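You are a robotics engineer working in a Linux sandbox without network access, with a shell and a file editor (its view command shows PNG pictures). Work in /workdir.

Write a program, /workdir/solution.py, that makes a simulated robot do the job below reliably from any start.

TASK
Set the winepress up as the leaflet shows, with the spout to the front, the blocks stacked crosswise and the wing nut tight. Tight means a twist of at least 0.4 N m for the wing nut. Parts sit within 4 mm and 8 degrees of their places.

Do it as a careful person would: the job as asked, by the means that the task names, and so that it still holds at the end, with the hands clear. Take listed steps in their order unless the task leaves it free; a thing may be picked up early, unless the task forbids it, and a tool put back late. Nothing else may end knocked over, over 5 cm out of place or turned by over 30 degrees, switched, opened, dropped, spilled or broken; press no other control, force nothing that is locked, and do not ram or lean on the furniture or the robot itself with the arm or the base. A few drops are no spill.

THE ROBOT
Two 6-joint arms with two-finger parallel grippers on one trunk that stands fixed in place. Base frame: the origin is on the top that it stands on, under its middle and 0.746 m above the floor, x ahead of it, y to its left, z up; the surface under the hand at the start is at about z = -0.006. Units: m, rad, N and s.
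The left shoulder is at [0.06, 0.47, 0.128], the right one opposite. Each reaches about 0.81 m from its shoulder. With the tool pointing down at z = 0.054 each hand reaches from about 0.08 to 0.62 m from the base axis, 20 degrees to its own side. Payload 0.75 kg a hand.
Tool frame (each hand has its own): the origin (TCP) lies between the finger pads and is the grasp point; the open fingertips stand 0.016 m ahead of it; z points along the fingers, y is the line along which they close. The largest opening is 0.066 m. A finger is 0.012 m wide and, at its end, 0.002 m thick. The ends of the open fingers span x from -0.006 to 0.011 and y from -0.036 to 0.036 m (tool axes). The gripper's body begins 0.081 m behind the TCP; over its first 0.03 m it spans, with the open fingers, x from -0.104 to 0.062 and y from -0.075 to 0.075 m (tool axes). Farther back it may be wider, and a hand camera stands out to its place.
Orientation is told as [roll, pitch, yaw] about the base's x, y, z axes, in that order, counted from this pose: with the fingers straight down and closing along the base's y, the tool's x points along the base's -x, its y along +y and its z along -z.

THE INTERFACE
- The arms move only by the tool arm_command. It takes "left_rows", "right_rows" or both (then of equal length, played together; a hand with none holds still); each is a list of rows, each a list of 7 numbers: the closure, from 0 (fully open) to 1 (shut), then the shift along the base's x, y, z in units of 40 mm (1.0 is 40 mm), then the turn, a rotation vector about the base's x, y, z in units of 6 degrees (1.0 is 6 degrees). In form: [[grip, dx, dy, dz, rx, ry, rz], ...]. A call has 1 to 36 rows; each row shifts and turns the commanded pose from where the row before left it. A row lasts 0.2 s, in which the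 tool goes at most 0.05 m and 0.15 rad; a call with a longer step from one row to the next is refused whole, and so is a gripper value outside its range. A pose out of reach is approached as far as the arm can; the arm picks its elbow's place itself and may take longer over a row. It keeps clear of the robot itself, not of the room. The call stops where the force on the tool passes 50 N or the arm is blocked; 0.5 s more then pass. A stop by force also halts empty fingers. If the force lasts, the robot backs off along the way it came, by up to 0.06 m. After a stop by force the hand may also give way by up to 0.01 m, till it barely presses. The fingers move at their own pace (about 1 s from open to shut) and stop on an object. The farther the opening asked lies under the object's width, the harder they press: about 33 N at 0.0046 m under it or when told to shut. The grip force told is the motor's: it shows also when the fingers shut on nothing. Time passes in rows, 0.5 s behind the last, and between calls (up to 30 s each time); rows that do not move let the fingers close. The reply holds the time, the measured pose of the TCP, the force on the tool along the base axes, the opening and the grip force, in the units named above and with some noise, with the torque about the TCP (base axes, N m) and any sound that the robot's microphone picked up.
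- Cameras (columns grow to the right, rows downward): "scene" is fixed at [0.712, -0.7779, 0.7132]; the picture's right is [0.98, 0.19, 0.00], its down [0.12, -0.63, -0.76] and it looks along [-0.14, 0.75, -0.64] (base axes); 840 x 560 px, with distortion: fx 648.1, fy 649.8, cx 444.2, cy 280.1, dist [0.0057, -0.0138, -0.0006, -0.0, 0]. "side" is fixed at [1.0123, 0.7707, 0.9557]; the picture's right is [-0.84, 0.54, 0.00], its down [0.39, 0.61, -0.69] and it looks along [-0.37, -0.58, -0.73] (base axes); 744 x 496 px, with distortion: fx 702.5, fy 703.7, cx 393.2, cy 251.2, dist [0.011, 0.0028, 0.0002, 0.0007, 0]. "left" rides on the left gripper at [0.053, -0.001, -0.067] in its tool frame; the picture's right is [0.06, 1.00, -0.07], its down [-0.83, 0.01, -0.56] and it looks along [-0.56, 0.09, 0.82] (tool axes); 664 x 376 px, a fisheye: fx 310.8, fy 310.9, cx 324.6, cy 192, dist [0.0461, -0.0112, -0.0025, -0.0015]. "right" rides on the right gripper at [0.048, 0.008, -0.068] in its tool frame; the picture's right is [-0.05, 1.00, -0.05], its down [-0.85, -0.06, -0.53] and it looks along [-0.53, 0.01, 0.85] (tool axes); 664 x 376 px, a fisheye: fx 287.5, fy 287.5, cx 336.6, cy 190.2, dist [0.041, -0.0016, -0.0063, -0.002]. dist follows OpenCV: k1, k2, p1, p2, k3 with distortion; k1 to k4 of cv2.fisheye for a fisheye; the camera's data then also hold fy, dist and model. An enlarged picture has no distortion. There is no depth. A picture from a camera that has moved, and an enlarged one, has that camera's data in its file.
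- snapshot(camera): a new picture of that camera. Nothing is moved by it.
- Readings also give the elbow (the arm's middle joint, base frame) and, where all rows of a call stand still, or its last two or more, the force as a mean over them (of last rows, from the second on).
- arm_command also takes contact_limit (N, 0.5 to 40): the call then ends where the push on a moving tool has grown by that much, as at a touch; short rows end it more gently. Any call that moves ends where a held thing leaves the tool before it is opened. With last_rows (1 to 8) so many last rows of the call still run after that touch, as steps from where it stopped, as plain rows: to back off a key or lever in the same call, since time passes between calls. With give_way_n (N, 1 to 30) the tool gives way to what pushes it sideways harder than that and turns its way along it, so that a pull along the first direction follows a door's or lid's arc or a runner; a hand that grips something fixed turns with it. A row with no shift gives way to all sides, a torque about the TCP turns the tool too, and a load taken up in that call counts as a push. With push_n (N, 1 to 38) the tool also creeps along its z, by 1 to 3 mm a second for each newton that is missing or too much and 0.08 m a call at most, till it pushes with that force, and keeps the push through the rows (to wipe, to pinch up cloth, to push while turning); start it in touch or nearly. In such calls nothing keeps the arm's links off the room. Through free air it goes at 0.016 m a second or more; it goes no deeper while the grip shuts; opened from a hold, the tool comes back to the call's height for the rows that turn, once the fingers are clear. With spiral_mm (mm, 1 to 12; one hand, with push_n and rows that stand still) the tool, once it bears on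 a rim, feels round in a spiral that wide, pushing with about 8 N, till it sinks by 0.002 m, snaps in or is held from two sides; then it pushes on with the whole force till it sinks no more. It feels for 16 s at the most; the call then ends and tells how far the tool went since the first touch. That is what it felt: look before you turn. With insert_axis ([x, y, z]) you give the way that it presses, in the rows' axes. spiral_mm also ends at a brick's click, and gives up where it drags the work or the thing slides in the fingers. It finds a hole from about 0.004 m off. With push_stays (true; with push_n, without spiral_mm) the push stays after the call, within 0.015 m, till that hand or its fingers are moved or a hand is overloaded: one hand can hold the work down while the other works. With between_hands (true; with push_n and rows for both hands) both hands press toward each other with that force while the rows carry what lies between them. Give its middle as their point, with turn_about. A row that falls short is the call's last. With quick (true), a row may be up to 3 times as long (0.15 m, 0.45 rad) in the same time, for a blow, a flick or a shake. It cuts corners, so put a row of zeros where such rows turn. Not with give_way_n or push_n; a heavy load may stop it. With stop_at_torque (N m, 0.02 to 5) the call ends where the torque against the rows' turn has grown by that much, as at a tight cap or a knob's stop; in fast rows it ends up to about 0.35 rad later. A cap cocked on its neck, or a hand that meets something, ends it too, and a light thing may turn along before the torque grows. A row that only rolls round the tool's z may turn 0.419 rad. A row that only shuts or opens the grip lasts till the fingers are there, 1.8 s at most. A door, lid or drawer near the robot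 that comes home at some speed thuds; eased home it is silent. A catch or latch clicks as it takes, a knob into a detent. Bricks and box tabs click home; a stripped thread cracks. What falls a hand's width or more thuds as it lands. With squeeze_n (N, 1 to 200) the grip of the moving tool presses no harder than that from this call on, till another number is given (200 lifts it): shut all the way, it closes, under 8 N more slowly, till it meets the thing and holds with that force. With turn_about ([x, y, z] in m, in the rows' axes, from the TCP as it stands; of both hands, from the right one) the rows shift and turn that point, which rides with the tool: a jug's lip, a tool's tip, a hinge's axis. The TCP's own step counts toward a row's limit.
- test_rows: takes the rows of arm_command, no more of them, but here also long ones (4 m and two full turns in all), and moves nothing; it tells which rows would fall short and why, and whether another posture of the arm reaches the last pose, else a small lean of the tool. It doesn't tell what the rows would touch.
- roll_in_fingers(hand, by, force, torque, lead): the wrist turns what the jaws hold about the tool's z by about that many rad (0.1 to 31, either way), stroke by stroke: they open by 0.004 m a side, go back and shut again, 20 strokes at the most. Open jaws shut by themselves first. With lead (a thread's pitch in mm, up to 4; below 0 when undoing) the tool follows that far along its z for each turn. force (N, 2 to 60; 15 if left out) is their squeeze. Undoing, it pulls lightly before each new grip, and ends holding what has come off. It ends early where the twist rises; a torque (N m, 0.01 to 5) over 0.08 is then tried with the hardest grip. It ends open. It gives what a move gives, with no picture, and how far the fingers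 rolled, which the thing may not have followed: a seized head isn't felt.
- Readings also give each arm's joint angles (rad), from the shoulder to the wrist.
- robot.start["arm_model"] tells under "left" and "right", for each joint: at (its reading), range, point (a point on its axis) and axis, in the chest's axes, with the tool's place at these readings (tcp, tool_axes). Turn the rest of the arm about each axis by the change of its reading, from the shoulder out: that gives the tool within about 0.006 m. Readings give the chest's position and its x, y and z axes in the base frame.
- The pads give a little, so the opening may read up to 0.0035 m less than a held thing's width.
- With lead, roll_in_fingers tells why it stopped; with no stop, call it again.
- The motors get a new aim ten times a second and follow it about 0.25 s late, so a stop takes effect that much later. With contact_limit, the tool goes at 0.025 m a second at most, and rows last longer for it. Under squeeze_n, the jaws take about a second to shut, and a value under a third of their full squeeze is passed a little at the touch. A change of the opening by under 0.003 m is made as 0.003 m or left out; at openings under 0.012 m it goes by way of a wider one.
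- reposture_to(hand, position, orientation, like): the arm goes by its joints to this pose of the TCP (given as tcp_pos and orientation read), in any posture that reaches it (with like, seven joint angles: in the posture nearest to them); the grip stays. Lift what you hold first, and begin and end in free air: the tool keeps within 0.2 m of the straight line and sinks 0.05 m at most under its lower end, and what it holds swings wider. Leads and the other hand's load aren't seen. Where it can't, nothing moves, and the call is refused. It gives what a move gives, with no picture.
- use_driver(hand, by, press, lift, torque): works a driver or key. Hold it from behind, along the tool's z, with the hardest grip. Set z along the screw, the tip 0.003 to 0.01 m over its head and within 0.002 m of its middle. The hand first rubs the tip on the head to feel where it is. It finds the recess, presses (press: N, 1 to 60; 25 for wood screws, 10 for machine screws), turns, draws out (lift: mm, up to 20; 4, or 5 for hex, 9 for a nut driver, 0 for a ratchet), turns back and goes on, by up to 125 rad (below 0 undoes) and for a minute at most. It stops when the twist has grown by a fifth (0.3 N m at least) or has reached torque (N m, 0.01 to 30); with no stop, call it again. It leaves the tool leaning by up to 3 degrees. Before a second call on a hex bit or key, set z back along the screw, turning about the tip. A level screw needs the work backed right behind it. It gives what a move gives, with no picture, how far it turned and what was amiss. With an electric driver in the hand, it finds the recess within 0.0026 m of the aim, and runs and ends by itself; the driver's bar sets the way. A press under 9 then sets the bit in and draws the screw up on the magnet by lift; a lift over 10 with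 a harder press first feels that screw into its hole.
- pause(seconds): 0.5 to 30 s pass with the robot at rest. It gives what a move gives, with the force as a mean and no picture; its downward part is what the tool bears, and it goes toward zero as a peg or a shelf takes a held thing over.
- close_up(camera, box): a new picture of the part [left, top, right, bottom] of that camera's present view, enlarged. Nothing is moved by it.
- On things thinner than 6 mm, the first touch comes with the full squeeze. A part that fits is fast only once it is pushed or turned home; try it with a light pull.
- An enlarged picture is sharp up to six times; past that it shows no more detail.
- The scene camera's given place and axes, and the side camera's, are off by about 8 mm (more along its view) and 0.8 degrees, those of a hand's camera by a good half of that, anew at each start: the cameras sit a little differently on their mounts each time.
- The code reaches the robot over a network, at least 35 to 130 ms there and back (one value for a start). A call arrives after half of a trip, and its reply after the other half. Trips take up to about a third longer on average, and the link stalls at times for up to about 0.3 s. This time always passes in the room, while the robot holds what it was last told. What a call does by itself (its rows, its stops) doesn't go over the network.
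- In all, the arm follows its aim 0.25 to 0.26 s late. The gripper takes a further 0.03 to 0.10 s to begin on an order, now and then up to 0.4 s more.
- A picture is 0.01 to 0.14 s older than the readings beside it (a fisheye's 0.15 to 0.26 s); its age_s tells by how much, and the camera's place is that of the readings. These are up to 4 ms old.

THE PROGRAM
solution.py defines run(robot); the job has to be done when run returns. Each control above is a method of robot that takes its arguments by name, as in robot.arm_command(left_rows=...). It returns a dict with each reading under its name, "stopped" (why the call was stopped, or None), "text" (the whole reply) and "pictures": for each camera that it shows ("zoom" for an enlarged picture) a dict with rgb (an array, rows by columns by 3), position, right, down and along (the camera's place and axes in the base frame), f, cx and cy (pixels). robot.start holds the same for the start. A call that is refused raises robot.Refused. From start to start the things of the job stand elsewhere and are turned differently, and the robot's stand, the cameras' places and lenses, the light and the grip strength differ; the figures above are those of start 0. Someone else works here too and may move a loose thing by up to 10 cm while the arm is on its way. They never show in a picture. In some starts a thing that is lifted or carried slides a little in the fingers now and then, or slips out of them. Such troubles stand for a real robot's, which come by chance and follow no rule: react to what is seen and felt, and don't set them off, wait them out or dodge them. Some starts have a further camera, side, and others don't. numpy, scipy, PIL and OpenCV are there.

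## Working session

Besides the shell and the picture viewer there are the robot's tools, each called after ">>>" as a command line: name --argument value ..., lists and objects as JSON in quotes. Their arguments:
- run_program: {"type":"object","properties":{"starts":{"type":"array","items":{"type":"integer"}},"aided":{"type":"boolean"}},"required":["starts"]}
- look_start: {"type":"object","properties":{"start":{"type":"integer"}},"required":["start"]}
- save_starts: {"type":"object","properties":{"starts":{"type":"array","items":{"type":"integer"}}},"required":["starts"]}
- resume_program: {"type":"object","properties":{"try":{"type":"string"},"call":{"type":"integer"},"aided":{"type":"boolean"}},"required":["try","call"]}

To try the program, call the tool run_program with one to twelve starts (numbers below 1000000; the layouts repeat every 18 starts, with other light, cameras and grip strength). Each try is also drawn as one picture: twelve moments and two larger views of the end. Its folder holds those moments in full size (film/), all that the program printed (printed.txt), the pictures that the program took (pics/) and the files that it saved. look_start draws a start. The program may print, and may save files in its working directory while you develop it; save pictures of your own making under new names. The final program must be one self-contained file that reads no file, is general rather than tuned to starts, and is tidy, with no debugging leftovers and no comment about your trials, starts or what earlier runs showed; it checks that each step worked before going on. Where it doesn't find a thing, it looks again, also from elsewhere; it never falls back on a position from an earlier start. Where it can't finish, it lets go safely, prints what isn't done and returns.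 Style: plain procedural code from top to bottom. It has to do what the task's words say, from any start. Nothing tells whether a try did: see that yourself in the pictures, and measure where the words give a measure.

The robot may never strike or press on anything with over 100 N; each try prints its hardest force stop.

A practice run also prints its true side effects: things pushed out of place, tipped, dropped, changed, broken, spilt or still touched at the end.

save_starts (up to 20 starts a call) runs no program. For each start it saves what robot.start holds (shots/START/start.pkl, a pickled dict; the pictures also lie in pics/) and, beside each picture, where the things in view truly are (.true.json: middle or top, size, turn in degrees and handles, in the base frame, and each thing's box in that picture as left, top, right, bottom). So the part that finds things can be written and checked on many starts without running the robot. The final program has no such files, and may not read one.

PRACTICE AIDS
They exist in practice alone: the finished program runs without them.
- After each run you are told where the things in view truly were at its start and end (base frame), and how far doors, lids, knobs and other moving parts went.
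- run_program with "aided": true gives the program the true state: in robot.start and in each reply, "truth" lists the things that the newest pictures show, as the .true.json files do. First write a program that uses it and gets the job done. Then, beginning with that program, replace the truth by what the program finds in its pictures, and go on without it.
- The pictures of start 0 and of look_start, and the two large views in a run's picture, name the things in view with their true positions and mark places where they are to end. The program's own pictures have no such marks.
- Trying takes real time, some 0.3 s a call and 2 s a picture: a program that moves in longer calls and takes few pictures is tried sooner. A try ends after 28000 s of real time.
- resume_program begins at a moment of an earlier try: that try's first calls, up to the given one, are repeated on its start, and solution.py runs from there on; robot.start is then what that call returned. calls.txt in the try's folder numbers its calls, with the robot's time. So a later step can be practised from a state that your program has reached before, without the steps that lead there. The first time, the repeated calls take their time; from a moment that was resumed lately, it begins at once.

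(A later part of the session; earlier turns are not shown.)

```bash
cd /workdir && export OMP_NUM_THREADS=1 OPENBLAS_NUM_THREADS=1 && python3 dev/judge.py 056; grep -v "glide\|travel" runs/056_start124/log.txt | cut -c1-210 | awk '/SLID/{p=1} p' | head -50; grep -n "^def paleness" -A22 src/*.py
```

```text
056_start121 OK  pa 1.0 ba 1.2/2 mo 1.2 mo 1.8 lo 1.0 lo 1.6/3 up 0.8 up 1.6 pl 1.8 nu 0.5 gap 0.5 3329s
056_start122 OK  pa 0.8 ba 0.4 mo 0.6 mo 1.2 lo 0.7 lo 1.3 up 1.8 up 1.0/2 pl 0.7 nu 0.3 gap -0.1 2981s
056_start123 OK  pa 0.7 ba 0.6 mo 1.1 mo 0.4 lo 0.2 lo 0.9 up 0.9 up 1.0 pl 1.2 nu 0.6 gap 0.2 3309s
056_start124 BAD pa 350.5/18! ba 117.2/33! mo 535.8/59! mo 482.4/53! lo 236.0/17! lo 243.8/17! up 222.1/13! up 247.0/13! pl 293.9! nu 349.6! gap -22.2 1343s
056_start125 OK  pa 1.4 ba 1.6 mo 0.9 mo 0.8 lo 1.2 lo 1.0 up 1.3 up 0.8 pl 0.8 nu 0.1 gap -0.3 3167s
056_start1848 OK  pa 1.8/2 ba 1.0 mo 2.7/2 mo 2.1 lo 0.7 lo 1.3 up 2.0 up 1.0 pl 1.9 nu 0.8 gap -0.2 3376s
056_start92 OK  pa 0.6 ba 0.9 mo 1.5 mo 1.5 lo 1.8 lo 1.0/5 up 2.8/2 up 0.6/2 pl 0.6 nu 0.5 gap -0.1 3218s
056_start93 OK  pa 1.9 ba 1.4 mo 1.1 mo 1.2 lo 1.1 lo 1.3 up 0.7 up 0.7 pl 1.5 nu 0.0 gap 0.6 2961s
056_start94 OK  pa 0.8 ba 0.6 mo 1.8 mo 0.8 lo 1.8 lo 1.2 up 1.5 up 1.7 pl 0.8 nu 0.8 gap 0.2 3241s
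056_start95 OK  pa 1.0 ba 1.4 mo 1.4 mo 2.3 lo 1.0/2 lo 1.3 up 0.9 up 2.9/2 pl 1.1 nu 0.5 gap 0.4 3313s
056_start96 OK  pa 1.3 ba 0.7 mo 1.4 mo 2.3 lo 1.4/2 lo 0.7 up 2.2 up 1.5/2 pl 1.2 nu 0.6 gap -0.3 3172s
056_start97 OK  pa 2.2 ba 2.0 mo 0.5 mo 1.0 lo 1.6 lo 1.2 up 0.8 up 1.1 pl 1.6 nu 0.6 gap 0.4 3101s
c88 t197 SLID [-20. 120.   0.] went [-21. 108.   0.  -0.  -0.  -7.] reach [0.601, 0.613] [([0.428, 0.017], 73.0, 0)]
c88 t197 SURVEY missing [] s 0.958/0.956 [-1. -4.  1.] front -0 leaflet [1. 5. 5.] y0 wall 930
c90 t200   look left f-left:61 f+left:69 stand:66 pan:58 basket:67 moon2:36 block1:72 block2:72 block3:58 block4:78 f-righ:59 f+righ:66 | block 3 true [ 138.7 -127.6   -0.1] y-103 t0 err [ 0.6 -0.9 -0.3] y-0 t0
c93 t207   look right f-righ:69 f+righ:79 stand:75 basket:59 block1:61 block3:73 block4:63 plate:63 nut:64 | block 3 true [ 138.7 -127.6   -0.1] y-103 t0 err [ 0.6 -0.9 -0.3] y-0 t0
c96 t207   look left stand:76 pan:48 basket:71 nut:68 | block 3 true [ 138.7 -127.6   -0.1] y-103 t0 err [ 0.8 -0.8 -0.3] y-0 t0
c96 t207   look right stand:77 basket:71 block1:81 block2:60 block3:82 block4:80 plate:74 | block 3 true [ 138.7 -127.6   -0.1] y-103 t0 err [ 0.9 -0.7 -0.3] y0 t0
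c96 t207   look scene stand:78 pan:88 basket:72 | block 3 true [ 138.7 -127.6   -0.1] y-103 t0 err [ 0.9 -0.7 -0.3] y0 t0
c96 t207 TURN stand 0.0
c98 t211   look left f-left:70 f+left:72 stand:73 pan:63 basket:73 moon1:35 moon2:35 block1:79 block3:77 block4:78 nut:43 f-righ:50 | block 3 true [ 138.7 -127.6   -0.1] y-103 t0 err [ 0.9 -0.7 -0.3] y-0 t0
c100 t213   look right f-righ:75 f+righ:69 stand:73 basket:61 block1:78 block3:75 block4:54 plate:52 f-left:53 f+left:71 | block 3 true [ 138.7 -127.6   -0.1] y-103 t0 err [ 0.9 -0.7 -0.3] y-0 t0
c103 t213   look left stand:77 pan:40 basket:67 moon2:62 nut:70 | block 3 true [ 138.7 -127.6   -0.1] y-103 t0 err [ 0.9 -0.7 -0.3] y0 t0
c103 t213   look right stand:75 basket:71 block1:89 block3:83 block4:80 plate:76 | block 3 true [ 138.7 -127.6   -0.1] y-103 t0 err [ 0.9 -0.6 -0.2] y0 t0
c103 t213   look scene stand:78 pan:88 basket:72 | block 3 true [ 138.7 -127.6   -0.1] y-103 t0 err [ 0.9 -0.6 -0.2] y0 t0
c103 t213 TURN stand 0.0
c105 t217   look left f-left:68 f+left:72 stand:76 pan:59 basket:73 moon1:48 moon2:42 block1:78 block3:57 nut:45 f-righ:39 f+righ:55 | block 3 true [ 138.7 -127.6   -0.1] y-103 t0 err [ 0.9 -0.7 -0.2] y0 t0
c107 t219   look right f-righ:75 f+righ:76 stand:74 basket:63 block1:76 block3:77 block4:61 plate:51 f-left:60 f+left:66 | block 3 true [ 138.7 -127.6   -0.1] y-103 t0 err [ 0.9 -0.7 -0.2] y0 t0
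c110 t219   look left stand:75 pan:47 basket:74 nut:54 | block 3 true [ 138.7 -127.6   -0.1] y-103 t0 err [ 0.9 -0.7 -0.2] y0 t0
c110 t219   look right stand:73 basket:66 block1:88 block3:86 block4:81 plate:70 | block 3 true [ 138.7 -127.6   -0.1] y-103 t0 err [ 0.9 -0.7 -0.1] y-0 t0
c110 t219   look scene stand:78 pan:88 basket:74 f+left:59 | block 3 true [ 138.7 -127.6   -0.1] y-103 t0 err [ 0.9 -0.6 -0.1] y-0 t0
c110 t219 TURN stand 0.0
c110 t219 PRINT Mishap: the stand's front does not show.
c110 t219 RECOVER
c110 t219 SURVEY missing [] s 0.958/0.956 [-2. -4.  1.] front -0 leaflet [1. 5. 5.] y0 wall 977
c112 t224   look left f-left:63 f+left:68 stand:72 pan:60 basket:69 moon1:38 moon2:39 block1:72 block3:59 block4:76 nut:44 f-righ:57 f+righ:49 | block 3 true [ 138.7 -127.6   -0.1] y-103 t0 err [ 0.9 -0.6 -0.1]
c114 t227   look right f-righ:72 f+righ:78 stand:77 basket:59 block1:64 block3:74 block4:60 plate:58 nut:66 | block 3 true [ 138.7 -127.6   -0.1] y-103 t0 err [ 0.9 -0.7 -0.1] y0 t0
c117 t227   look left stand:76 pan:47 basket:74 nut:72 | block 3 true [ 138.7 -127.6   -0.1] y-103 t0 err [ 0.9 -0.6 -0.1] y0 t0
c117 t227   look right stand:77 basket:70 block1:78 block2:53 block3:84 block4:79 plate:71 | block 3 true [ 138.7 -127.6   -0.1] y-103 t0 err [ 0.9 -0.6 -0.1] y0 t0
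c117 t227   look scene stand:78 pan:88 basket:71 | block 3 true [ 138.7 -127.6   -0.1] y-103 t0 err [ 0.9 -0.6 -0.1] y0 t0
c117 t227 TURN stand 0.0
c119 t231   look left f-left:71 f+left:73 stand:72 pan:61 basket:71 moon1:35 moon2:33 block1:80 block3:75 block4:81 nut:47 f-righ:52 | block 3 true [ 138.7 -127.6   -0.1] y-103 t0 err [ 0.9 -0.6 -0.1] y0 t0
c121 t233   look right f-righ:75 f+righ:66 stand:75 basket:57 block1:77 block3:78 block4:55 plate:51 f-left:51 f+left:73 | block 3 true [ 138.7 -127.6   -0.1] y-103 t0 err [ 0.9 -0.7 -0.1] y0 t0
c124 t233   look left stand:74 pan:41 basket:68 moon2:64 nut:73 | block 3 true [ 138.7 -127.6   -0.1] y-103 t0 err [ 0.9 -0.6 -0.1] y0 t0
c124 t233   look right stand:77 basket:73 block1:89 block3:85 block4:80 plate:77 | block 3 true [ 138.7 -127.6   -0.1] y-103 t0 err [ 0.9 -0.6 -0.1] y0 t0
c124 t233   look scene stand:78 pan:88 basket:72 | block 3 true [ 138.7 -127.6   -0.1] y-103 t0 err [ 0.9 -0.6 -0.1] y0 t0
c124 t233 TURN stand 0.0
c126 t237   look left f-left:72 f+left:74 stand:75 pan:60 basket:74 moon1:46 moon2:39 block1:75 block3:56 nut:45 f-righ:37 f+righ:58 | block 3 true [ 138.7 -127.6   -0.1] y-103 t0 err [ 0.9 -0.6 -0.1] y0 t0
c128 t239   look right f-righ:73 f+righ:77 stand:75 basket:59 block1:78 block3:77 block4:60 plate:54 f-left:63 f+left:64 | block 3 true [ 138.7 -127.6   -0.1] y-103 t0 err [ 0.9 -0.6 -0.1] y0 t0
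c131 t239   look left stand:75 pan:50 basket:71 nut:58 | block 3 true [ 138.7 -127.6   -0.1] y-103 t0 err [ 0.9 -0.6 -0.1] y0 t0
c131 t239   look right stand:74 basket:68 block1:88 block3:84 block4:80 plate:70 | block 3 true [ 138.7 -127.6   -0.1] y-103 t0 err [ 0.9 -0.6 -0.1] y0 t0
c131 t239   look scene stand:78 pan:88 basket:74 f+left:60 | block 3 true [ 138.7 -127.6   -0.1] y-103 t0 err [ 0.9 -0.6 -0.1] y0 t0
c131 t239 TURN stand 0.0
c131 t239 PRINT Mishap: the stand's front does not show.
c131 t239 RECOVER
c131 t239 SURVEY missing [] s 0.958/0.956 [-2. -4.  1.] front -0 leaflet [1. 5. 5.] y0 wall 1028
c133 t243   look left f-left:63 f+left:69 stand:68 pan:60 basket:69 moon1:40 moon2:39 block1:75 block3:58 block4:77 nut:45 f-righ:57 f+righ:46 | block 3 true [ 138.7 -127.6   -0.1] y-103 t0 err [ 0.9 -0.6 -0.1]
c135 t246   look right f-righ:71 f+righ:78 stand:76 basket:59 block1:65 block3:77 block4:59 plate:57 nut:64 | block 3 true [ 138.7 -127.6   -0.1] y-103 t0 err [ 0.9 -0.6 -0.1] y0 t0
c138 t246   look left stand:75 pan:44 basket:73 nut:70 | block 3 true [ 138.7 -127.6   -0.1] y-103 t0 err [ 0.9 -0.6 -0.1] y0 t0
c138 t246   look right stand:77 basket:70 block1:78 block2:56 block3:84 block4:80 plate:69 | block 3 true [ 138.7 -127.6   -0.1] y-103 t0 err [ 0.9 -0.6 -0.1] y0 t0
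c138 t246   look scene stand:78 pan:88 basket:72 | block 3 true [ 138.7 -127.6   -0.1] y-103 t0 err [ 0.9 -0.6 -0.1] y0 t0
c138 t246 TURN stand 0.0
src/g_search.py:170:def paleness(view):
src/g_search.py-171-    """For each gap between the stand's legs, how much paler the rim is in its middle than beside it; nan if that doesn't show."""
src/g_search.py-172-    back, offsets, result = inverse(place(eye(view["camera"]))) @ place("stand"), np.arange(-44, 44, 0.5), []
src/g_search.py-173-    for middle in (270, 30, 150):
src/g_search.py-174-        angles = (middle + offsets) * DEG
src/g_search.py-175-        rim = apply(back, swept(np.array([0.0595, 0.029]) * scale(), angles))
src/g_search.py-176-        square_on = (-unit(rim) * (swept((1, 0), angles) @ back[:3, :3].T)).sum(1)
src/g_search.py-177-        shows = (square_on > 0.25) & in_picture(view, project(view, rim)) & ~hidden(rim, screens(view["camera"]))
src/g_search.py-178-        red, green, _ = sample(view["rgb"].astype(np.float32), project(view, rim[None]))[0].T
src/g_search.py-179-        within, beside = [(green / (red + 1))[shows & part] for part in (np.abs(offsets) < 12, np.abs(offsets) > 24)]
src/g_search.py-180-        result.append(np.median(within) / np.median(beside) if len(within) > 28 and len(beside) > 15 else np.nan)
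src/g_search.py-181-    return result
src/g_search.py-182-
src/g_search.py-183-
```

```bash
cd /workdir && export OMP_NUM_THREADS=1 OPENBLAS_NUM_THREADS=1 && cat dev/off.py | head -40; ls tmp | grep -i "pale\|front"; cat > tmp/pale124.py <<'E'
exec(open('dev/off.py').read())
np.set_printoptions(precision=2,suppress=True,linewidth=200)
ims=[]
for c in (94,95,96,101,102,103,108,109,110):
    im=cv2.imread(f'runs/056_start124/p{c:04d}.png'); ims.append(cv2.resize(im,(520,int(520*im.shape[0]/im.shape[1]))))
    print(c,im.shape)
h=max(i.shape[0] for i in ims); ims=[np.pad(i,((0,h-i.shape[0]),(0,0),(0,0))) for i in ims]
cv2.imwrite('tmp/v.png',np.vstack([np.hstack(ims[i:i+3]) for i in (0,3,6)]))
E
python3 tmp/pale124.py
```

```text
import os,sys,json,pickle,glob,time,types
os.system('python3 /workdir/build.py')
exec(compile(open('/workdir/dev/sol.py').read(),'/workdir/dev/sol.py','exec')); exec(compile(open('/workdir/dev/tools.py').read(),'/workdir/dev/tools.py','exec'))
np.set_printoptions(precision=2,suppress=True,linewidth=220)
def start_of(n):
    st=pickle.load(open(f'/workdir/shots/{n}/start.pkl','rb')); T=[]
    for f in glob.glob(f'/workdir/shots/{n}/pics/*.true.json'):
        for t in json.load(open(f))['things']:
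            if not any(t['centre']==u['centre'] for u in T): T.append(t)
    begin(types.SimpleNamespace(start=st)); return (st,*true_poses(T))
def fmt(m): return ' '.join(f"{k.replace(' ','')}:{v:.2f}" for k,v in m.items())
def restore(run,name):
    d=glob.glob(f'/workdir/runs/{run}')[0]; name=f'p{name:04d}' if isinstance(name,int) else name
    st=pickle.load(open(d+'/start.pkl','rb')); begin(types.SimpleNamespace(start=st)); D=pickle.load(open(f'{d}/{name}.pkl','rb')); state.update(D['state']); state['truth']=D['truth']
    if 'view' in D: return prepared(dict(D['view'],rgb=cv2.imread(f'{d}/{name}.png')[...,::-1].copy()),D['view']['camera'])
def drives(run):
    f=open(f'/workdir/runs/{run}/drives.pkl','rb'); L=[]
    while True:
        try: L.append(pickle.load(f))
        except EOFError: return L
def rows(run):
    f=open(f'/workdir/runs/{run}/rows.pkl','rb'); L=[]
    while True:
        try: L.append(pickle.load(f))
        except EOFError: return L
94 (664, 664, 3)
95 (664, 664, 3)
96 (564, 840, 3)
101 (664, 664, 3)
102 (664, 664, 3)
103 (564, 840, 3)
108 (664, 664, 3)
109 (664, 664, 3)
110 (564, 840, 3)
```

View /workdir/tmp/v.png

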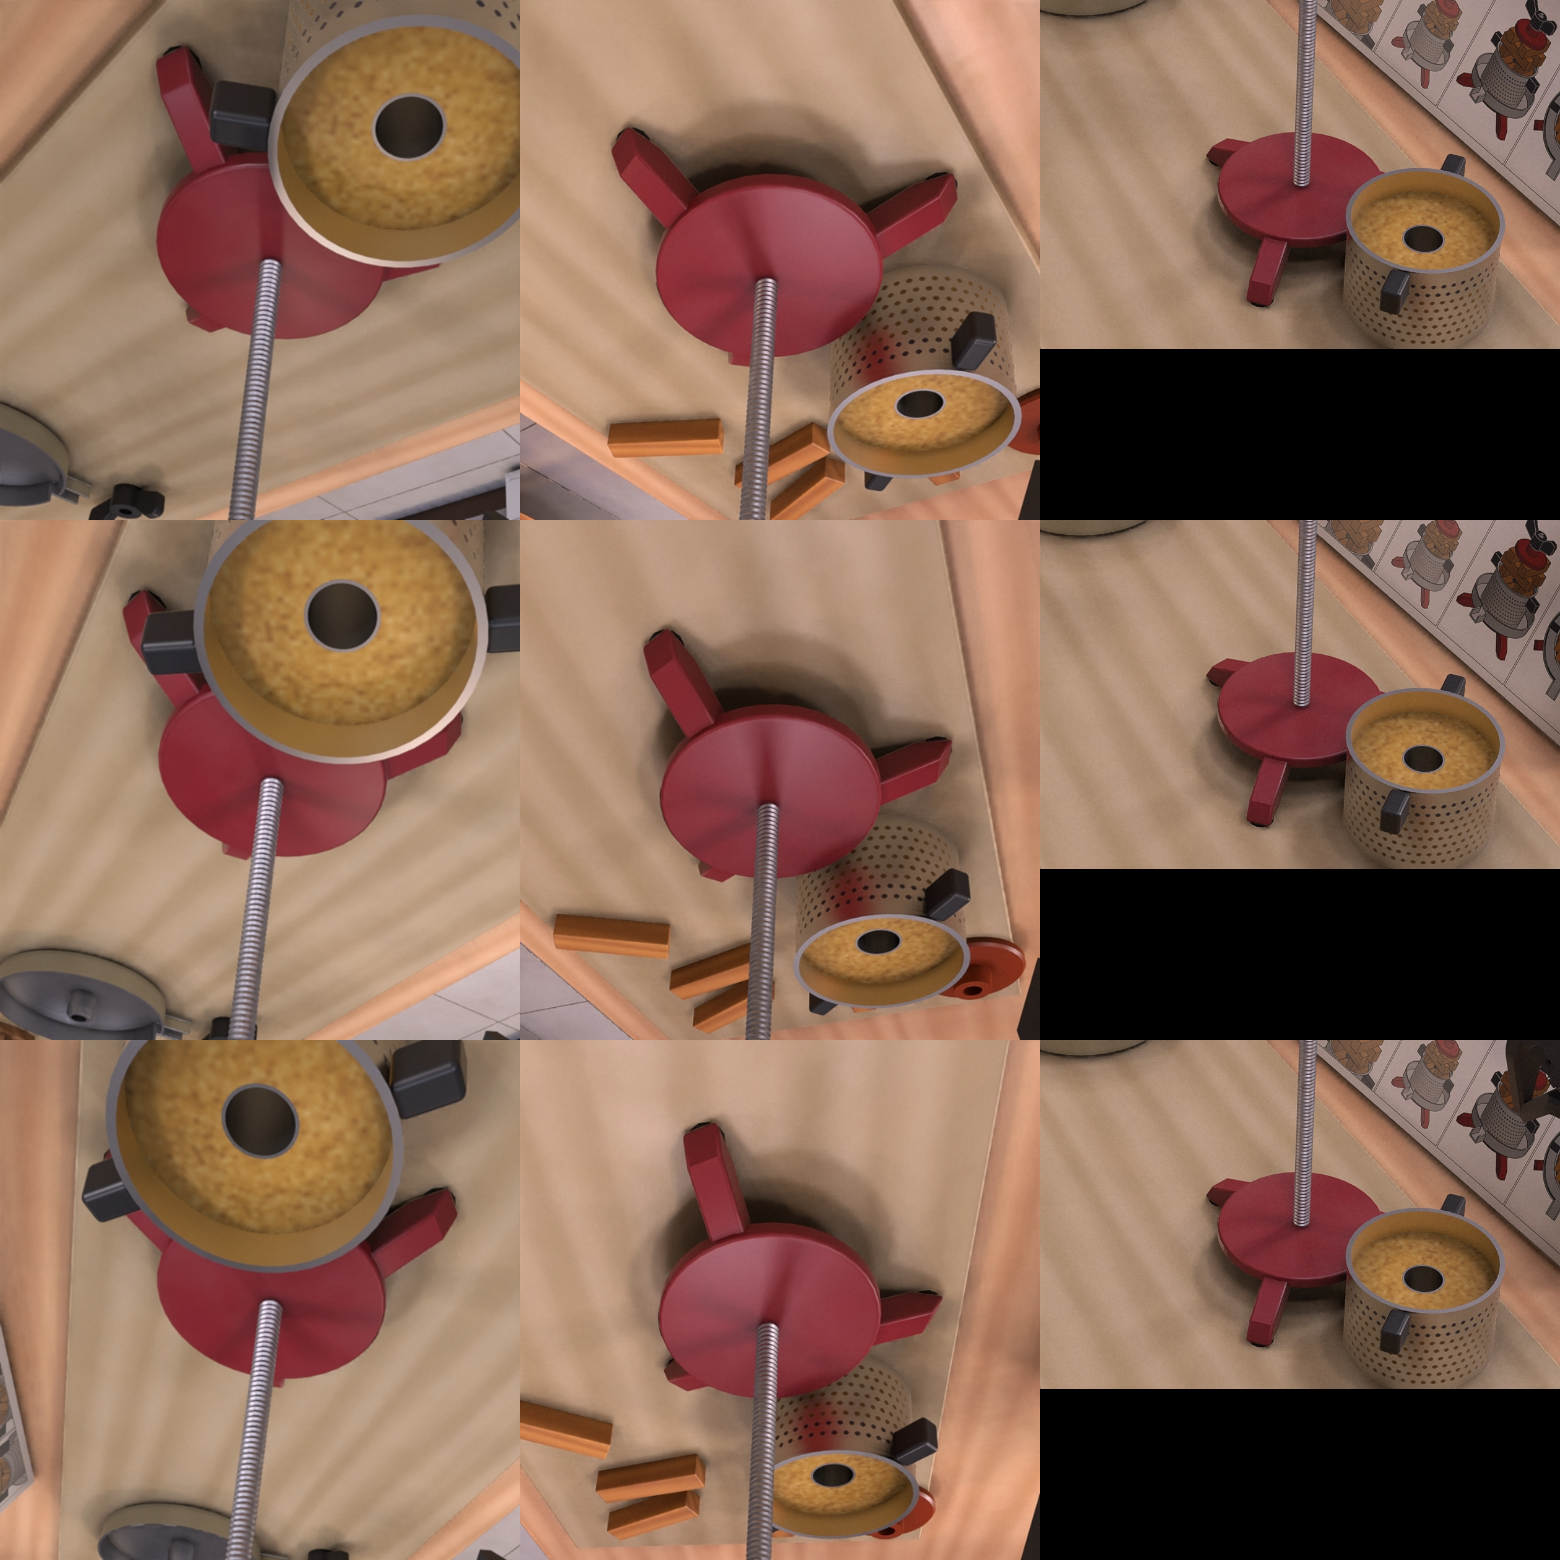

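```bash
cd /workdir && cat src/h_nut.py; grep -v "glide\|travel\|look" runs/056_start124/log.txt | cut -c1-210 | head -40
```

```text
# ---------------------------------------------------------------- sliding the stand

def slide_costs(shifts):
    """For each shift of the stand a cost that grows with its length, near other things and near the board's edge."""
    outline, tree = np.vstack([skin("stand")[:300], swept((0.085, 0.05), np.arange(0, 6.3, 0.15))]), obstacles("stand")
    free = np.min([tree.query(apply(frame(shifts * part) @ place("stand"), outline), distance_upper_bound=0.05)[0].min(1) for part in (0.5, 1)], 0)
    feet = apply(frame(shifts) @ place("stand"), swept((0.095 * scale(), 0), LEGS * DEG))
    return 0.3 * norm(shifts) + 0.015 * (norm(shifts) > 0.001) + 3 * np.maximum(0.03 - free, 0) + ~over_board(feet, 0.014).all(1)


def reach_to(hand, shifts):
    return norm((place("stand")[:3, 3] + shifts - SHOULDER[hand])[..., :2])


def sliding_grip(way):
    """The hand and the grip that best take the stand through these poses."""
    (level, costs), tree, found = grips("stand"), obstacles("stand"), [(12, None, None)]
    for hand in HANDS:
        tools = way[:, None] @ level
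        total = costs + strain(joints_for(hand, np.concatenate([tools, backed_off(tools)]))).max(0)
        usable = np.flatnonzero(np.isfinite(total))
        if len(usable):
            total[usable] += grip_crowding("stand", way[0], hand, tools[0, usable], 0, tree)
            found.append((total.min(), hand, level[total.argmin()]))
    return min(found, key=lambda choice: choice[0])[1:]


def slide_stand(shift):
    """Slides the bare stand by its spindle, and looks at it every few centimetres. The aim leads by what the drag holds back."""
    way = frame(np.linspace(0, 1, int(norm(shift) / 0.06) + 2)[:, None] * shift) @ place("stand")
    hand, grip = sliding_grip(way)
    if hand is None:
        raise Trouble("there is no free grip on the stand")
    stand_by(other(hand), [raised(pose @ grip, height) for pose in way for height in (0, 0.1)])
    grasp("stand", hand, grip)
    poses, lag = way[1:] @ inverse(way[0]) @ tool(hand), np.zeros(3)
    for pose in [*poses, poses[-1]]:
        before, aim = tool(hand), frame(lag) @ pose
        glide(hand, aim, 0.005)
        lag = (difference(aim, tool(hand)) * FLAT)[:3] / 2
        state["belief"]["stand"] = nudged(before, difference(tool(hand), before) * FLAT) @ inverse(before) @ place("stand")
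        loosen(["stand"], 0.003 * SLID)
        loosen(known(("board", "stand", *PARTS)), 0.002 * FLAT)
        if not sees("stand", hand, "scene"):
            raise Trouble("the stand did not come along")
    release(hand, "stand")
    loosen(["stand"], 0.002 * SLID)
    sees("stand", hand, other(hand), "scene")


def shut_in(name, shift):
    """Whether a block would be much harder to take once the stand is shifted and bears the pan and the basket."""
    poses, present = aside(name, place("stand")[:3, 3] + shift), saved()
    now = best_plan(name, inverse(place("stand")) @ poses)[0]
    state["belief"]["stand"] = frame(shift) @ place("stand")
    for part in known(("pan", "basket")):
        state["belief"][part] = on_stand(places(part)[0][0])
    later = best_plan(name, inverse(place("stand")) @ poses)[0]
    state.update(present)
    return later > now + 2


def slide_between_arms():
    """Slides the stand to where both arms reach over it, the one with the basket best. A block that it would shut in is moved first."""
    shifts = np.array([(x, y, 0) for x in range(-12, 13) for y in range(-12, 13) if np.hypot(x, y) < 12.5]) * 0.01
    near, far = [reach_to(hand, shifts) for hand in sorted(HANDS, key=lambda hand: norm(SHOULDER[hand] - middle_of("basket")))]
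    shift = shifts[(2 * np.maximum(near - 0.58, 0) + np.maximum(far - 0.625, 0) + slide_costs(shifts)).argmin()]
    for name in sorted(known(BLOCKS), key=lambda name: (not carrier(name), from_spindle(name)))[:2]:
        if carrier(name) or shut_in(name, shift):
            move_aside(name, place("stand")[:3, 3] + shift)
    if norm(shift) > 0.001:
        slide_stand(shift)


# ---------------------------------------------------------------- the nut

FINGERTIP = np.array([0.003, 0, 0.011])
PITCH = 0.0017 / (2 * np.pi)
THREAD = np.array([0, 0, PITCH, 0, 0, 1])
HOP, FORK, OVER_WINGS, PLAY = 0.028, 0.06, 0.06, 20 * DEG
TIGHT = 0.4


def cranking(stance, angles, height=0.0):
    """Tool poses that put the shut fingertips on the circle of the nut's wings, at these azimuths.

    A stance is the azimuth that the fingers point to, their tilt, and how much more they tilt on the far side.
    """
    azimuth, tilt, more = stance
    tips = place("nut")[:3, 3] + swept((0.035 * scale(), 0.026 * scale() + height), angles)
    return frame(tips) @ pointing(azimuth, tilt + more * np.cos(angles - azimuth)) @ frame(-FINGERTIP)


def crank(hand, stance, angles):
    """Sets the shut fingertips down beside a wing, leads them through these azimuths and takes them away."""
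    open_to(hand, 0)
    glide(hand, cranking(stance, angles, HOP)[0])
    settle(hand, cranking(stance, angles)[0], 0.004, 0.003)
    drive(hand, joints_for(hand, cranking(stance, np.r_[angles[1:], angles[-2:-6:-1]])))
    back_off(hand)


def points_nut():
    """Pushes the lying nut round until a wing points at the nearer shoulder. Tells whether there was a need and a way.

    A wing is pushed away where the arm reaches so far. Fingers that draw it near bear on its top, so that the nut
    pivots on its rim: it turns farther than they go, and may tip.
    """
    hand = min(HANDS, key=lambda hand: norm(place("nut")[:3, 3] - SHOULDER[hand]))
    far, tree, ways = bearing(hand, place("nut")[:3, 3]), obstacles("nut"), []
    off = wrapped(heading(place("nut")) - far, np.pi)
    for turning, drawn in product((off, off - np.sign(off) * np.pi), (False, True)):
        arc = np.linspace(abs(turning) + 42 * DEG, 17 * DEG + 0.4 * abs(turning) * drawn, int(abs(turning) / (8 * DEG)) + 5)
        angles = far + np.pi * drawn + np.sign(turning) * arc
        for tilt, more in np.array([(25, 0), (33, 0), (41, 0), (48, 0), (46, 6), (50, 6), (53, 6), (56, 7), (59, 7)]) * DEG:
            joints = joints_for(hand, cranking((far, tilt, more), angles))
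            if np.isfinite(strain(joints, 0.5)).all():
                cost = (strain(joints, 0.5) + 3 * crowding(hand, joints, 0, tree)).max() + (tilt + more) / (40 * DEG)
                ways += [(cost + abs(turning) * (1 + 3 * drawn), (far, tilt, more), angles)] if cost < 6 else []
    if abs(off) < 25 * DEG or not ways:
        return False
    _, stance, angles = min(ways, key=lambda way: way[0])
    stand_by(other(hand), cranking(stance, angles))
    open_to(hand, FULL_OPENING)
    travel(hand, backed_off(cranking(stance, angles)[0]))
    find_again("nut", hand)
    crank(hand, stance, angles)
    open_to(hand, FULL_OPENING)
    state["pushes"] += 1
    views = views_of("nut", hand, "scene")
    del state["belief"]["nut"]
    find_things(views[:1], views[1:])
    survey()
    return True


def over_nut(hand, roll, swing=0.0, back=0.0):
    """The tool astride the nut's hub, as upright as its reach allows.

    It is rolled clockwise about its own axis, swung clockwise about the spindle and drawn back by so much.
    """
    centre, tilts = place("nut")[:3, 3] + 0.025 * scale() * Z, np.arange(60) * DEG
    poses = frame(centre) @ pointing(bearing(hand, centre) - swing, tilts) @ frame(-back * Z)
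    return poses[(strain(joints_for(hand, poses), 0.6) + 100 * tilts).argmin()] @ about(Z, roll) @ frame(-0.002 * X)


def sees_nut(hand, *further):
    """Whether the nut has turned with the fingers. It also learns whether the press has."""
    loosen(["nut"], [0.0002, 0.0002, 0.0002, 0.004, 0.004, 0.1])
    loosen(stack(), [0.001, 0.001, 0, 0.002, 0.002, 0.03])
    return follow(["stand"], views_of("stand", hand, *further, radius=0.2)).get("nut", 0) >= GOOD_MATCH


def nut_gap():
    """How far the nut is seen to be over the plate."""
    return difference(place("nut"), place("plate"))[2] - 0.023 * scale()


def spin(hand):
    """Pushes one wing of the free nut away from the arm, by half a turn at most and not quite down to the plate."""
    far = bearing(hand, place("nut")[:3, 3])
    wing = (heading(place("nut")) - far - 25 * DEG) % np.pi + 25 * DEG
    turning = min(wing, (nut_gap() - 0.0004) / PITCH)
    angles = far + wing + np.linspace(42 * DEG, 17 * DEG - turning, int(turning / (8 * DEG)) + 5)
    stances = [(far, tilt * DEG, 8 * DEG) for tilt in range(20, 60, 2)]
    costs = [strain(joints_for(hand, cranking(stance, angles, HOP)), 0.3).max() + 100 * stance[1] for stance in stances]
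    crank(hand, stances[np.argmin(costs)], angles)
    state["belief"]["nut"] = nudged(place("nut"), -turning * THREAD)
    if not sees_nut(hand, other(hand), "scene"):
        raise Trouble("the nut has not turned with the fingers")


def nut_torque(hand):
    """The clockwise torque on the nut, beyond the joints' friction: the mean of what the wrist and the whole arm tell."""
    torques, joints = motor_torques(hand), read_joints(hand)
    load = torques - np.clip(torques, *torque_bounds(hand, joints))
    return (load[5] - np.linalg.solve(jacobian(hand, joints).T, load)[5]) / 2


def wind(hand):
    """Turns the nut through one stroke, with the open fingers against both wings. Gives the torques felt.

    The whole hand swings round the spindle, so that the fingers do not slide on the wings. That ends well past the
    torque asked, or where the whole press turns.
    """
    swings = np.arange(-25, 26, 5) * DEG
    roll = (bearing(hand, place("nut")[:3, 3]) - heading(place("nut"))) % np.pi - 100 * DEG
    drive(hand, route(hand, [read_joints(hand), joints_for(hand, over_nut(hand, roll - PLAY, swings[0], OVER_WINGS))], 0.03))
    settle(hand, over_nut(hand, roll - PLAY, swings[0], 0.04), 0.003, 0.005)
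    settle(hand, over_nut(hand, roll - PLAY, swings[0]), 0.0015)
    before, torques = place("stand"), []
    for swing, pose in zip(swings, [over_nut(hand, roll, swing) for swing in swings]):
        glide(hand, pose, 0.05)
        state["belief"]["nut"] = nudged(place("nut"), -5 * DEG * (len(torques) > 1) * THREAD)
        torques.append(nut_torque(hand))
        astray = norm(difference(tool(hand), over_nut(hand, roll, swing))[:3]) > 0.009 or max(torques) > TIGHT / 2 and not sees_nut(hand, "scene")
        if astray or torques[-1] > 2 * TIGHT or abs(difference(place("stand"), before)[5]) > 7 * DEG:
            break
    glide(hand, over_nut(hand, roll - PLAY, swing))
    glide(hand, over_nut(hand, roll - PLAY, swing, OVER_WINGS))
    if not sees_nut(hand, other(hand), "scene"):
        raise Trouble("the nut has not turned with the fingers")
    return torques[1:]


def tighten():
    """Winds the nut down to the plate and on. Gives the torque that it took there, as felt in at least two steps."""
    hand = min(HANDS, key=lambda hand: reach_to(hand, 0))
    stand_by(other(hand), [over_nut(hand, 0)])
    open_to(hand, FORK)
    travel(hand, over_nut(hand, 0, 0, OVER_WINGS))
    find_again("stand", hand)
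    check_turn("nut", views_of("nut", hand, other(hand), "scene"))
    for _ in range(20):
        if nut_gap() > 0.0007:
            spin(hand)
    open_to(hand, FORK)
    before, torques = place("stand"), [0.0, 0.0]
    for _ in range(14):
        torques += wind(hand)
        if sorted(torques)[-2] > 1.5 * TIGHT or abs(difference(place("stand"), before)[5]) > 18 * DEG:
            break
    if nut_gap() > 0.003:
        raise Trouble("the nut has not come down to the plate")
    return sorted(torques)[-2]


c18 t49 SURVEY missing [] s 0.960/0.956 [ 1. -5. -2.] front -0 leaflet [1. 5. 5.] y0 wall 539
c18 t49 PLAN 1.9 left block 2 goal
c18 t49 PLAN 18.1 left block 2 goal
c18 t49 PLAN 1.9 left block 2 goal
c18 t49 PICK block 2 left at [585.   46.5   7.5] grip [ 0.  0. 11.] tilt 45 wall 565
c25 t78   shut left 0.0178
c26 t80  mass 0.019
c27 t80 PLAN 8.4 left block 2 goal
c27 t80  put_down
c33 t103  let_go
c38 t109 PLAN 5.3 left block 3 goal
c38 t109 PLAN 14.2 left block 3 [390.  162.6   9.3]
c38 t109 PLAN 5.3 left block 3 goal
c38 t109 PICK block 3 left at [558.4 109.4   9.7] grip [21.  0. 11.] tilt 37 wall 698
c47 t136   shut left 0.0178
c48 t138  mass 0.019
c49 t138 PLAN 1.9 left block 3 goal
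c49 t138  put_down
c55 t152  let_go
c70 t178   shut right 0.0109
c88 t197 SLID [-20. 120.   0.] went [-21. 108.   0.  -0.  -0.  -7.] reach [0.601, 0.613] [([0.428, 0.017], 73.0, 0)]
c88 t197 SURVEY missing [] s 0.958/0.956 [-1. -4.  1.] front -0 leaflet [1. 5. 5.] y0 wall 930
c96 t207 TURN stand 0.0
c103 t213 TURN stand 0.0
c110 t219 TURN stand 0.0
c110 t219 PRINT Mishap: the stand's front does not show.
c110 t219 RECOVER
c110 t219 SURVEY missing [] s 0.958/0.956 [-2. -4.  1.] front -0 leaflet [1. 5. 5.] y0 wall 977
c117 t227 TURN stand 0.0
c124 t233 TURN stand 0.0
c131 t239 TURN stand 0.0
c131 t239 PRINT Mishap: the stand's front does not show.
c131 t239 RECOVER
c131 t239 SURVEY missing [] s 0.958/0.956 [-2. -4.  1.] front -0 leaflet [1. 5. 5.] y0 wall 1028
c138 t246 TURN stand 0.0
c145 t253 TURN stand 0.0
c152 t259 TURN stand 0.0
c152 t259 PRINT Mishap: the stand's front does not show.
c152 t259 RECOVER
c152 t259 SURVEY missing [] s 0.958/0.956 [-2. -4.  1.] front -0 leaflet [1. 5. 5.] y0 wall 1068
```

```bash
cd /workdir && sed -n 1,198p src/f_plan.py
```

```text
# ---------------------------------------------------------------- choosing grips

WIDTHS = {"pan": [0.003], "basket": [0.004], "moon": [0.014], "block": [0.02], "plate": [0.0282], "nut": [0.03, 0.0093], "stand": [0.0116]}
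SEAT = {"pan": 0.034, "basket": 0.038, "moon": 0.095, "lower": 0.125, "upper": 0.145, "plate": 0.165, "nut": 0.1975}
TILTS = np.array([-30, -15, 0, 15, 27, 37, 45, 52, 61]) * DEG
MEETING_POINT = np.array([0.35, 0, 0.26])


def pinches(what):
    """Where a kind of thing can be pinched: (x, y, z) in mm, the azimuth along the pinched faces in degrees, and a cost."""
    around = range(0, 360, 15)
    if what == "pan":
        return [(*swept((75.5, 15.5), np.array([a * DEG]))[0], a + side, 0) for a in around if abs(a - 270) > 20 for side in (90, -90)]
    if what == "basket":
        return [(*swept((51.4, 68), np.array([a * DEG]))[0], a + side, 0) for a in around if 20 < a % 180 < 160 for side in (90, -90)]
    if what == "moon":
        return [(25, y, 24, a, (y / 35) ** 2) for y in (-22, -11, 0, 11, 22) for a in (90, -90)]
    if what == "block":
        return [(x, 0, 11.5, a, (x / 50) ** 2) for x in (-32, -22, -11, 0, 11, 22, 32) for a in (0, 180)]
    if what in ("plate", "stand"):
        return [(0, 0, 18 if what == "plate" else 50, a, 0) for a in around]
    hub = [(0, 0, 13, a + side, (a / 35) ** 2) for a in (-30, -15, 0, 15, 30) for side in (0, 180)]
    return hub + [(x, 0, 25, a, 1.5) for x in (-35, 35) for a in (0, 180)]


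def grips(name, lean=0.0):
    """All grips as tool poses in the thing's axes, leaning sideways by so much, and their costs."""
    table = np.array(pinches(kind(name)))
    pinch = frame(table[:, :3] * scale() / 1000) @ about(Z, table[:, 3] * DEG) @ about(X, lean)
    poses = pinch[:, None] @ pointing(0, TILTS) @ frame(-PAD)
    return poses.reshape(-1, 4, 4), (table[:, 4:] + ((TILTS - 0.4) / 1.0) ** 2).ravel()


def opening_for(name):
    """Wide enough to pass a thing, but for a half moon in the basket no wider than the rim allows."""
    return max(WIDTHS[kind(name)]) * scale() + (0.0075 if name in MOONS and from_spindle(name) < 0.04 else 0.012)


def holding(hand, pose):
    """The tool's pose that gives the held part this pose."""
    return pose @ inverse(state["belief"][held(hand)])


def hover_height(name, goal):
    """How far over its place, given in the stand's axes, a part is lined up."""
    if kind(name) == "moon":
        return 0.027
    return SPINDLE_TOP * scale() - goal[2, 3] + 0.007 if norm(goal[:2, 3]) < 0.008 else 0.012


def backed_off(pose):
    """From where a hand looks at its grip before it takes it, and where it goes after letting go."""
    return raised(pose, 0.025) @ frame(Z * -0.045)


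def poised(pose):
    """From where a hand has its last look, just short of its grip."""
    return raised(pose, 0.016) @ frame(Z * -0.01)


def overload(joints, mass):
    """A cost that grows as lifting this mass takes the shoulder to the end of its strength."""
    upper, fore, pose = links("left", joints)
    elbow, wrist, tcp = [norm((at - upper)[..., :2, 3]) for at in (fore, fore @ frame(X * FOREARM), pose)]
    return np.fmax((7 * elbow + 15 * wrist + (4 + 11.8 * mass) * tcp - 15) / 0.4, 0) ** 2


def strains(poses, rise, mass, spare):
    """The strain for each hand at tool poses and on the way up from them."""
    ways, result = (poses, backed_off(poses), *[raised(poses, height) for height in np.arange(rise, 0, -0.07)]), []
    for hand in HANDS:
        joints = [joints_for(hand, way) for way in ways]
        result.append(strain(np.array(joints), spare * (1 + mass)).max(0) + overload(joints[0], mass))
    return np.stack(result, -2)


def on_own_side(poses, spare):
    """For each hand, whether at these tool poses it leaves the other side of the meeting point free."""
    result = []
    for hand, side in zip(HANDS, (1, -1)):
        centres, radii = body(hand, joints_for(hand, poses), 0.04)
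        result.append(np.minimum((side * centres[..., 1] - radii).min(-1), side * (poses @ frame(PAD))[..., 1, 3]) > 0.017 * spare)
    return np.stack(result, -2)


def grip_crowding(name, pose, hand, tools, rise, tree):
    """The crowding of tool poses by the other things, on the way in and up too, and by the gripped thing at its pose."""
    ways = [tools, *np.linspace(poised(tools), backed_off(tools), 3), *[raised(tools, height) for height in np.arange(rise, 0, -0.05)]]
    ways = joints_for(hand, np.array(ways))
    by_others = np.max([crowding(hand, way, opening_for(name), tree) for way in ways], 0)
    total = by_others + 0.5 * crowding(hand, ways[0], opening_for(name), cKDTree(apply(pose, skin(name))))
    return total + np.clip(total - 1, 0, 3)


def level_poses(name, spots):
    """Upright poses of a part over each of these spots, turned every way."""
    return (frame(spots)[:, None] @ about(Z, np.arange(0, 360, 30) * DEG) @ frame(-skin(name).mean(0) * [1, 1, 0])).reshape(-1, 4, 4)


def free_poses(name, tree):
    """Poses on the board at which a part can be put down to be gripped anew."""
    grid = np.array([(x, y, 0) for x in np.linspace(-0.33, 0.33, 13) for y in (-0.11, -0.04, 0.04, 0.11)])
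    spots = np.vstack([apply(place("board"), grid), [*middle_of(name)[:2], place("board")[2, 3]]])
    poses = level_poses(name, spots[over_board(spots, 0.04) & (tree.query(spots + 0.01 * Z)[0] > 0.03)])
    return poses[np.isinf(tree.query(apply(poses, skin(name)[:150]), distance_upper_bound=0.015)[0]).all(1)]


def likeness(poses, pose):
    return np.exp(-(((poses - pose) / [0.4, 0.4, 0.4, 0.03]) ** 2).sum((-1, -2)))


def cheapest_way(costs, starts, arrived, aloft):
    """The (pose, hand, grip) of each taking and leaving on the cheapest way, and the cost of going on from each taking."""
    onward = np.where(arrived[:, None], 0, np.full(costs.shape[:2], np.inf))
    for _ in range(3):
        leaving = (costs + (costs + onward[..., None]).min(0)).min(2)
        leaving = np.where(aloft[:, None], leaving[:, ::-1], leaving.min(1, keepdims=True))
        onward[~starts & ~arrived] = leaving[~starts & ~arrived]
    ahead = costs + onward[..., None]
    total, stops = costs + ahead.min(0), []
    at = total[starts].min((1, 2)).argmin()
    while total[at].min() < 25 and not arrived[at]:
        hand = 1 - stops[-1][1] if stops and aloft[at] else total[at].min(1).argmin()
        grip = total[at, hand].argmin()
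        stops += [(at, hand, grip), (ahead[:, hand, grip].argmin(), hand, grip)]
        at = stops[-1][0]
    return stops, total


def plan(name, goals, regrips):
    """The first leg of the cheapest way to bring a part to one of its goals, which are given in the stand's axes.

    Gives the cost, the hand, the grip, the pose to bring the part to, and the goal if that pose is one. With regrips,
    it may be put down or passed to the other hand. Crowding is dear to work out, so it is added along the best way only.
    """
    holder, tree, (level, grip_costs) = carrier(name), obstacles(name), grips(name)
    leans = np.array([0, -10, 10, -20, 20] if kind(name) in ("moon", "block") and not holder else [0]) * DEG
    groups = [[place(name)] * len(leans), [place("stand") @ goal for goal in goals]]
    groups += [level_poses(name, [MEETING_POINT]), free_poses(name, tree)] if regrips else []
    poses, group = np.concatenate(groups), np.repeat(range(len(groups)), [len(members) for members in groups])
    starts, arrived, aloft = group == 0, group == 1, (group == 2) | (group == 0) & bool(holder)
    tools, spare = poses[:, None] @ level, np.ones((len(level), 1))
    tools[starts] = [place(name) @ grips(name, lean)[0] for lean in leans]
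    if holder:
        tools[:, 0], grip_costs[0], spare[0] = holding(holder, poses), 0, 0.4
    rise, mass = max(hover_height(name, goals[0]), 0.025), state["mass"][kind(name)]
    costs = strains(tools, 0, mass, spare)
    costs[arrived] = strains(tools[arrived], rise, mass, spare)
    costs[aloft] += np.where(on_own_side(tools[aloft], spare[:, 0]), 0, np.inf)
    costs[starts] += (leans[:, None, None] / 0.25) ** 2
    costs += np.choose(group, [0, 0, 0.8, 1.3 + 1.5 * norm(poses[:, :2, 3] - poses[0, :2, 3])])[:, None, None] + grip_costs / 2
    stale, checked = np.zeros(costs.shape), np.zeros(costs.shape, bool)
    for hand, pose, grip in state["tried"]:
        stale[:, HANDS.index(hand)] += 1.5 * likeness(poses, pose)[:, None] * likeness(tools, pose @ grip)
    costs += np.minimum(stale, 8)
    if holder:
        kept = 0, HANDS.index(holder), 0
        costs[kept[:2] if norm(middle_of(name) - skin(name).mean(0) * Z - MEETING_POINT) < 0.02 else 0] = np.inf
        costs[kept], checked[kept] = 0, True
    while True:
        stops, total = cheapest_way(costs, starts, arrived, aloft)
        if not stops:
            return np.inf, None, None, None, None
        if all(checked[stop] for stop in stops):
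            (at, hand, grip), to = stops[0], stops[1][0]
            return total[stops[0]], HANDS[hand], inverse(poses[at]) @ tools[at, grip], poses[to], goals[to - len(leans)] if arrived[to] else None
        for at, hand, grip in [stop for stop in stops if not checked[stop]]:
            likely = np.argsort(np.where(checked[at, hand], np.inf, total[at, hand]))[:12]
            batch = np.unique([grip, *likely[np.isfinite(total[at, hand, likely]) & ~checked[at, hand, likely]]])
            costs[at, hand, batch] += grip_crowding(name, poses[at], HANDS[hand], tools[at, batch], rise if arrived[at] else 0.025, tree)
            checked[at, hand, batch] = True


def best_plan(name, goals):
    direct = plan(name, goals, False)
    return direct if direct[0] < 2.6 else plan(name, goals, True)


def places(step):
    """The places that the leaflet shows for a step, in the stand's axes: for each one, the poses that are alike.

    The blocks are set a degree short of theirs, since the tightening nut turns them along.
    """
    def poses(x, y, *turns, short=0):
        return [about(Z, short) @ frame(np.array([x, y, SEAT[step]]) * scale()) @ about(Z, degrees * DEG) for degrees in turns]
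    if step == "pan":
        return [poses(0, 0, 0)]
    if step == "basket":
        return [poses(0, 0, 0, 180)]
    if step == "moon":
        return [poses(0, 0, 0), poses(0, 0, 180)]
    if step == "lower":
        return [poses(0, y, 0, 180, short=DEG) for y in (0.022, -0.022)]
    if step == "upper":
        return [poses(x, 0, 90, 270, short=DEG) for x in (0.022, -0.022)]
    return [poses(0, 0, *range(0, 360, 15))]
```

```bash
cd /workdir && export OMP_NUM_THREADS=1 OPENBLAS_NUM_THREADS=1 && cat > tmp/sl124.py <<'E'
exec(open('dev/off.py').read())
restore('056_start124',96)
print(from_spindle('basket'), place('stand')[:3,3], scale())
pan=apply(on_stand(places('pan')[0][0]),skin('pan')); print('pan clear',obstacles('stand','pan').query(pan)[0].min(), 'stand clear',obstacles('stand').query(apply(place('stand'),skin('stand')))[0].min())
restore('056_start124',18) if os.path.exists('runs/056_start124/p0018.pkl') else 0
restore('056_start124',21)
shifts = np.array([(x, y, 0) for x in range(-12, 13) for y in range(-12, 13) if np.hypot(x, y) < 12.5]) * 0.01
near, far = [reach_to(hand, shifts) for hand in sorted(HANDS, key=lambda hand: norm(SHOULDER[hand] - middle_of("basket")))]
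sc=slide_costs(shifts); tot=2 * np.maximum(near - 0.58, 0) + np.maximum(far - 0.625, 0) + sc
for i in np.argsort(tot)[:14]: print(shifts[i],'tot %.3f slide %.3f near %.3f far %.3f'%(tot[i],sc[i],near[i],far[i]), 'basket %.3f'%norm((middle_of('basket')-place('stand')[:3,3]-shifts[i])[:2]))
E
ls runs/056_start124/p002[0-3].pkl; python3 tmp/sl124.py; grep -h "SLID" runs/0[45]*/log.txt | cut -c1-150 | awk '{print}' | wc -l; for n in 16 34 70 88 106 124; do grep -H "SLID" runs/*_start$n/log.txt 2>/dev/null | cut -c1-170; done; grep -n "^def overlaps" -A10 src/*.py
```

```text
runs/056_start124/p0021.pkl
runs/056_start124/p0023.pkl
0.11154092482554923 [0.44 0.01 0.01] 0.9581228523448705
pan clear 0.00015367332052683335 stand clear 0.00495948639431787
[-0.02  0.12  0.  ] tot 0.167 slide 0.139 near 0.594 far 0.624 basket 0.101
[-0.02  0.05  0.  ] tot 0.168 slide 0.031 near 0.649 far 0.570 basket 0.169
[-0.02  0.06  0.  ] tot 0.172 slide 0.050 near 0.641 far 0.578 basket 0.160
[-0.02  0.11  0.  ] tot 0.177 slide 0.134 near 0.601 far 0.616 basket 0.111
[-0.01  0.06  0.  ] tot 0.178 slide 0.045 near 0.647 far 0.584 basket 0.162
[-0.01  0.05  0.  ] tot 0.179 slide 0.030 near 0.655 far 0.577 basket 0.171
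[-0.02  0.04  0.  ] tot 0.182 slide 0.028 near 0.657 far 0.563 basket 0.179
[-0.01  0.11  0.  ] tot 0.185 slide 0.129 near 0.608 far 0.622 basket 0.114
[-0.02  0.1   0.  ] tot 0.185 slide 0.126 near 0.609 far 0.608 basket 0.121
[-0.01  0.12  0.  ] tot 0.185 slide 0.139 near 0.600 far 0.630 basket 0.105
[-0.02  0.07  0.  ] tot 0.188 slide 0.083 near 0.633 far 0.585 basket 0.150
[0.   0.05 0.  ] tot 0.191 slide 0.030 near 0.661 far 0.584 basket 0.174
[-0.01  0.04  0.  ] tot 0.193 slide 0.027 near 0.663 far 0.570 basket 0.181
[0.   0.06 0.  ] tot 0.193 slide 0.047 near 0.653 far 0.591 basket 0.165
69
runs/038_start70/log.txt:c76 t156 SLID [-20.  50.   0.] went [-37.  52.   0.  -0.  -0.  -4.] reach [0.635, 0.562] [([0.411, -0.039], 75.0, 0)]
runs/050_start106/log.txt:c70 t153 SLID [-20.  50.   0.] went [-21.  46.   0.  -0.  -0.   1.] reach [0.644, 0.571] [([0.427, -0.047], 81.0, 0)]
runs/056_start124/log.txt:c88 t197 SLID [-20. 120.   0.] went [-21. 108.   0.  -0.  -0.  -7.] reach [0.601, 0.613] [([0.428, 0.017], 73.0, 0)]
src/g_search.py:52:def overlaps(name, poses, things=THINGS[2:], share=0.15):
src/g_search.py-53-    """For each pose, whether a thing would cover the same ground there as another one of these, with more than a share of it."""
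src/g_search.py-54-    taken = np.vstack([-X] + [apply(place(thing), skin(thing)) for thing in known(things) if thing != name and not carrier(thing)])
src/g_search.py-55-    return np.isfinite(cKDTree(taken[:, :2]).query(apply(poses, skin(name)[:100])[..., :2], distance_upper_bound=0.0015)[0]).mean(-1) > share
src/g_search.py-56-
src/g_search.py-57-
src/g_search.py-58-def enter(name, pose):
src/g_search.py-59-    """Starts a thing's entry at a pose that was found in pictures which have been fitted to the stand."""
src/g_search.py-60-    assume(name, pose, np.array([0.009, 0.009, 0, 0, 0, 0.05]) * (name == "stand"))
src/g_search.py-61-    tied = np.eye(len(state["doubt"]))
src/g_search.py-62-    tied[entry(name)] = np.linalg.solve(influence(name)[:, entry(name)], influence("stand"))
```

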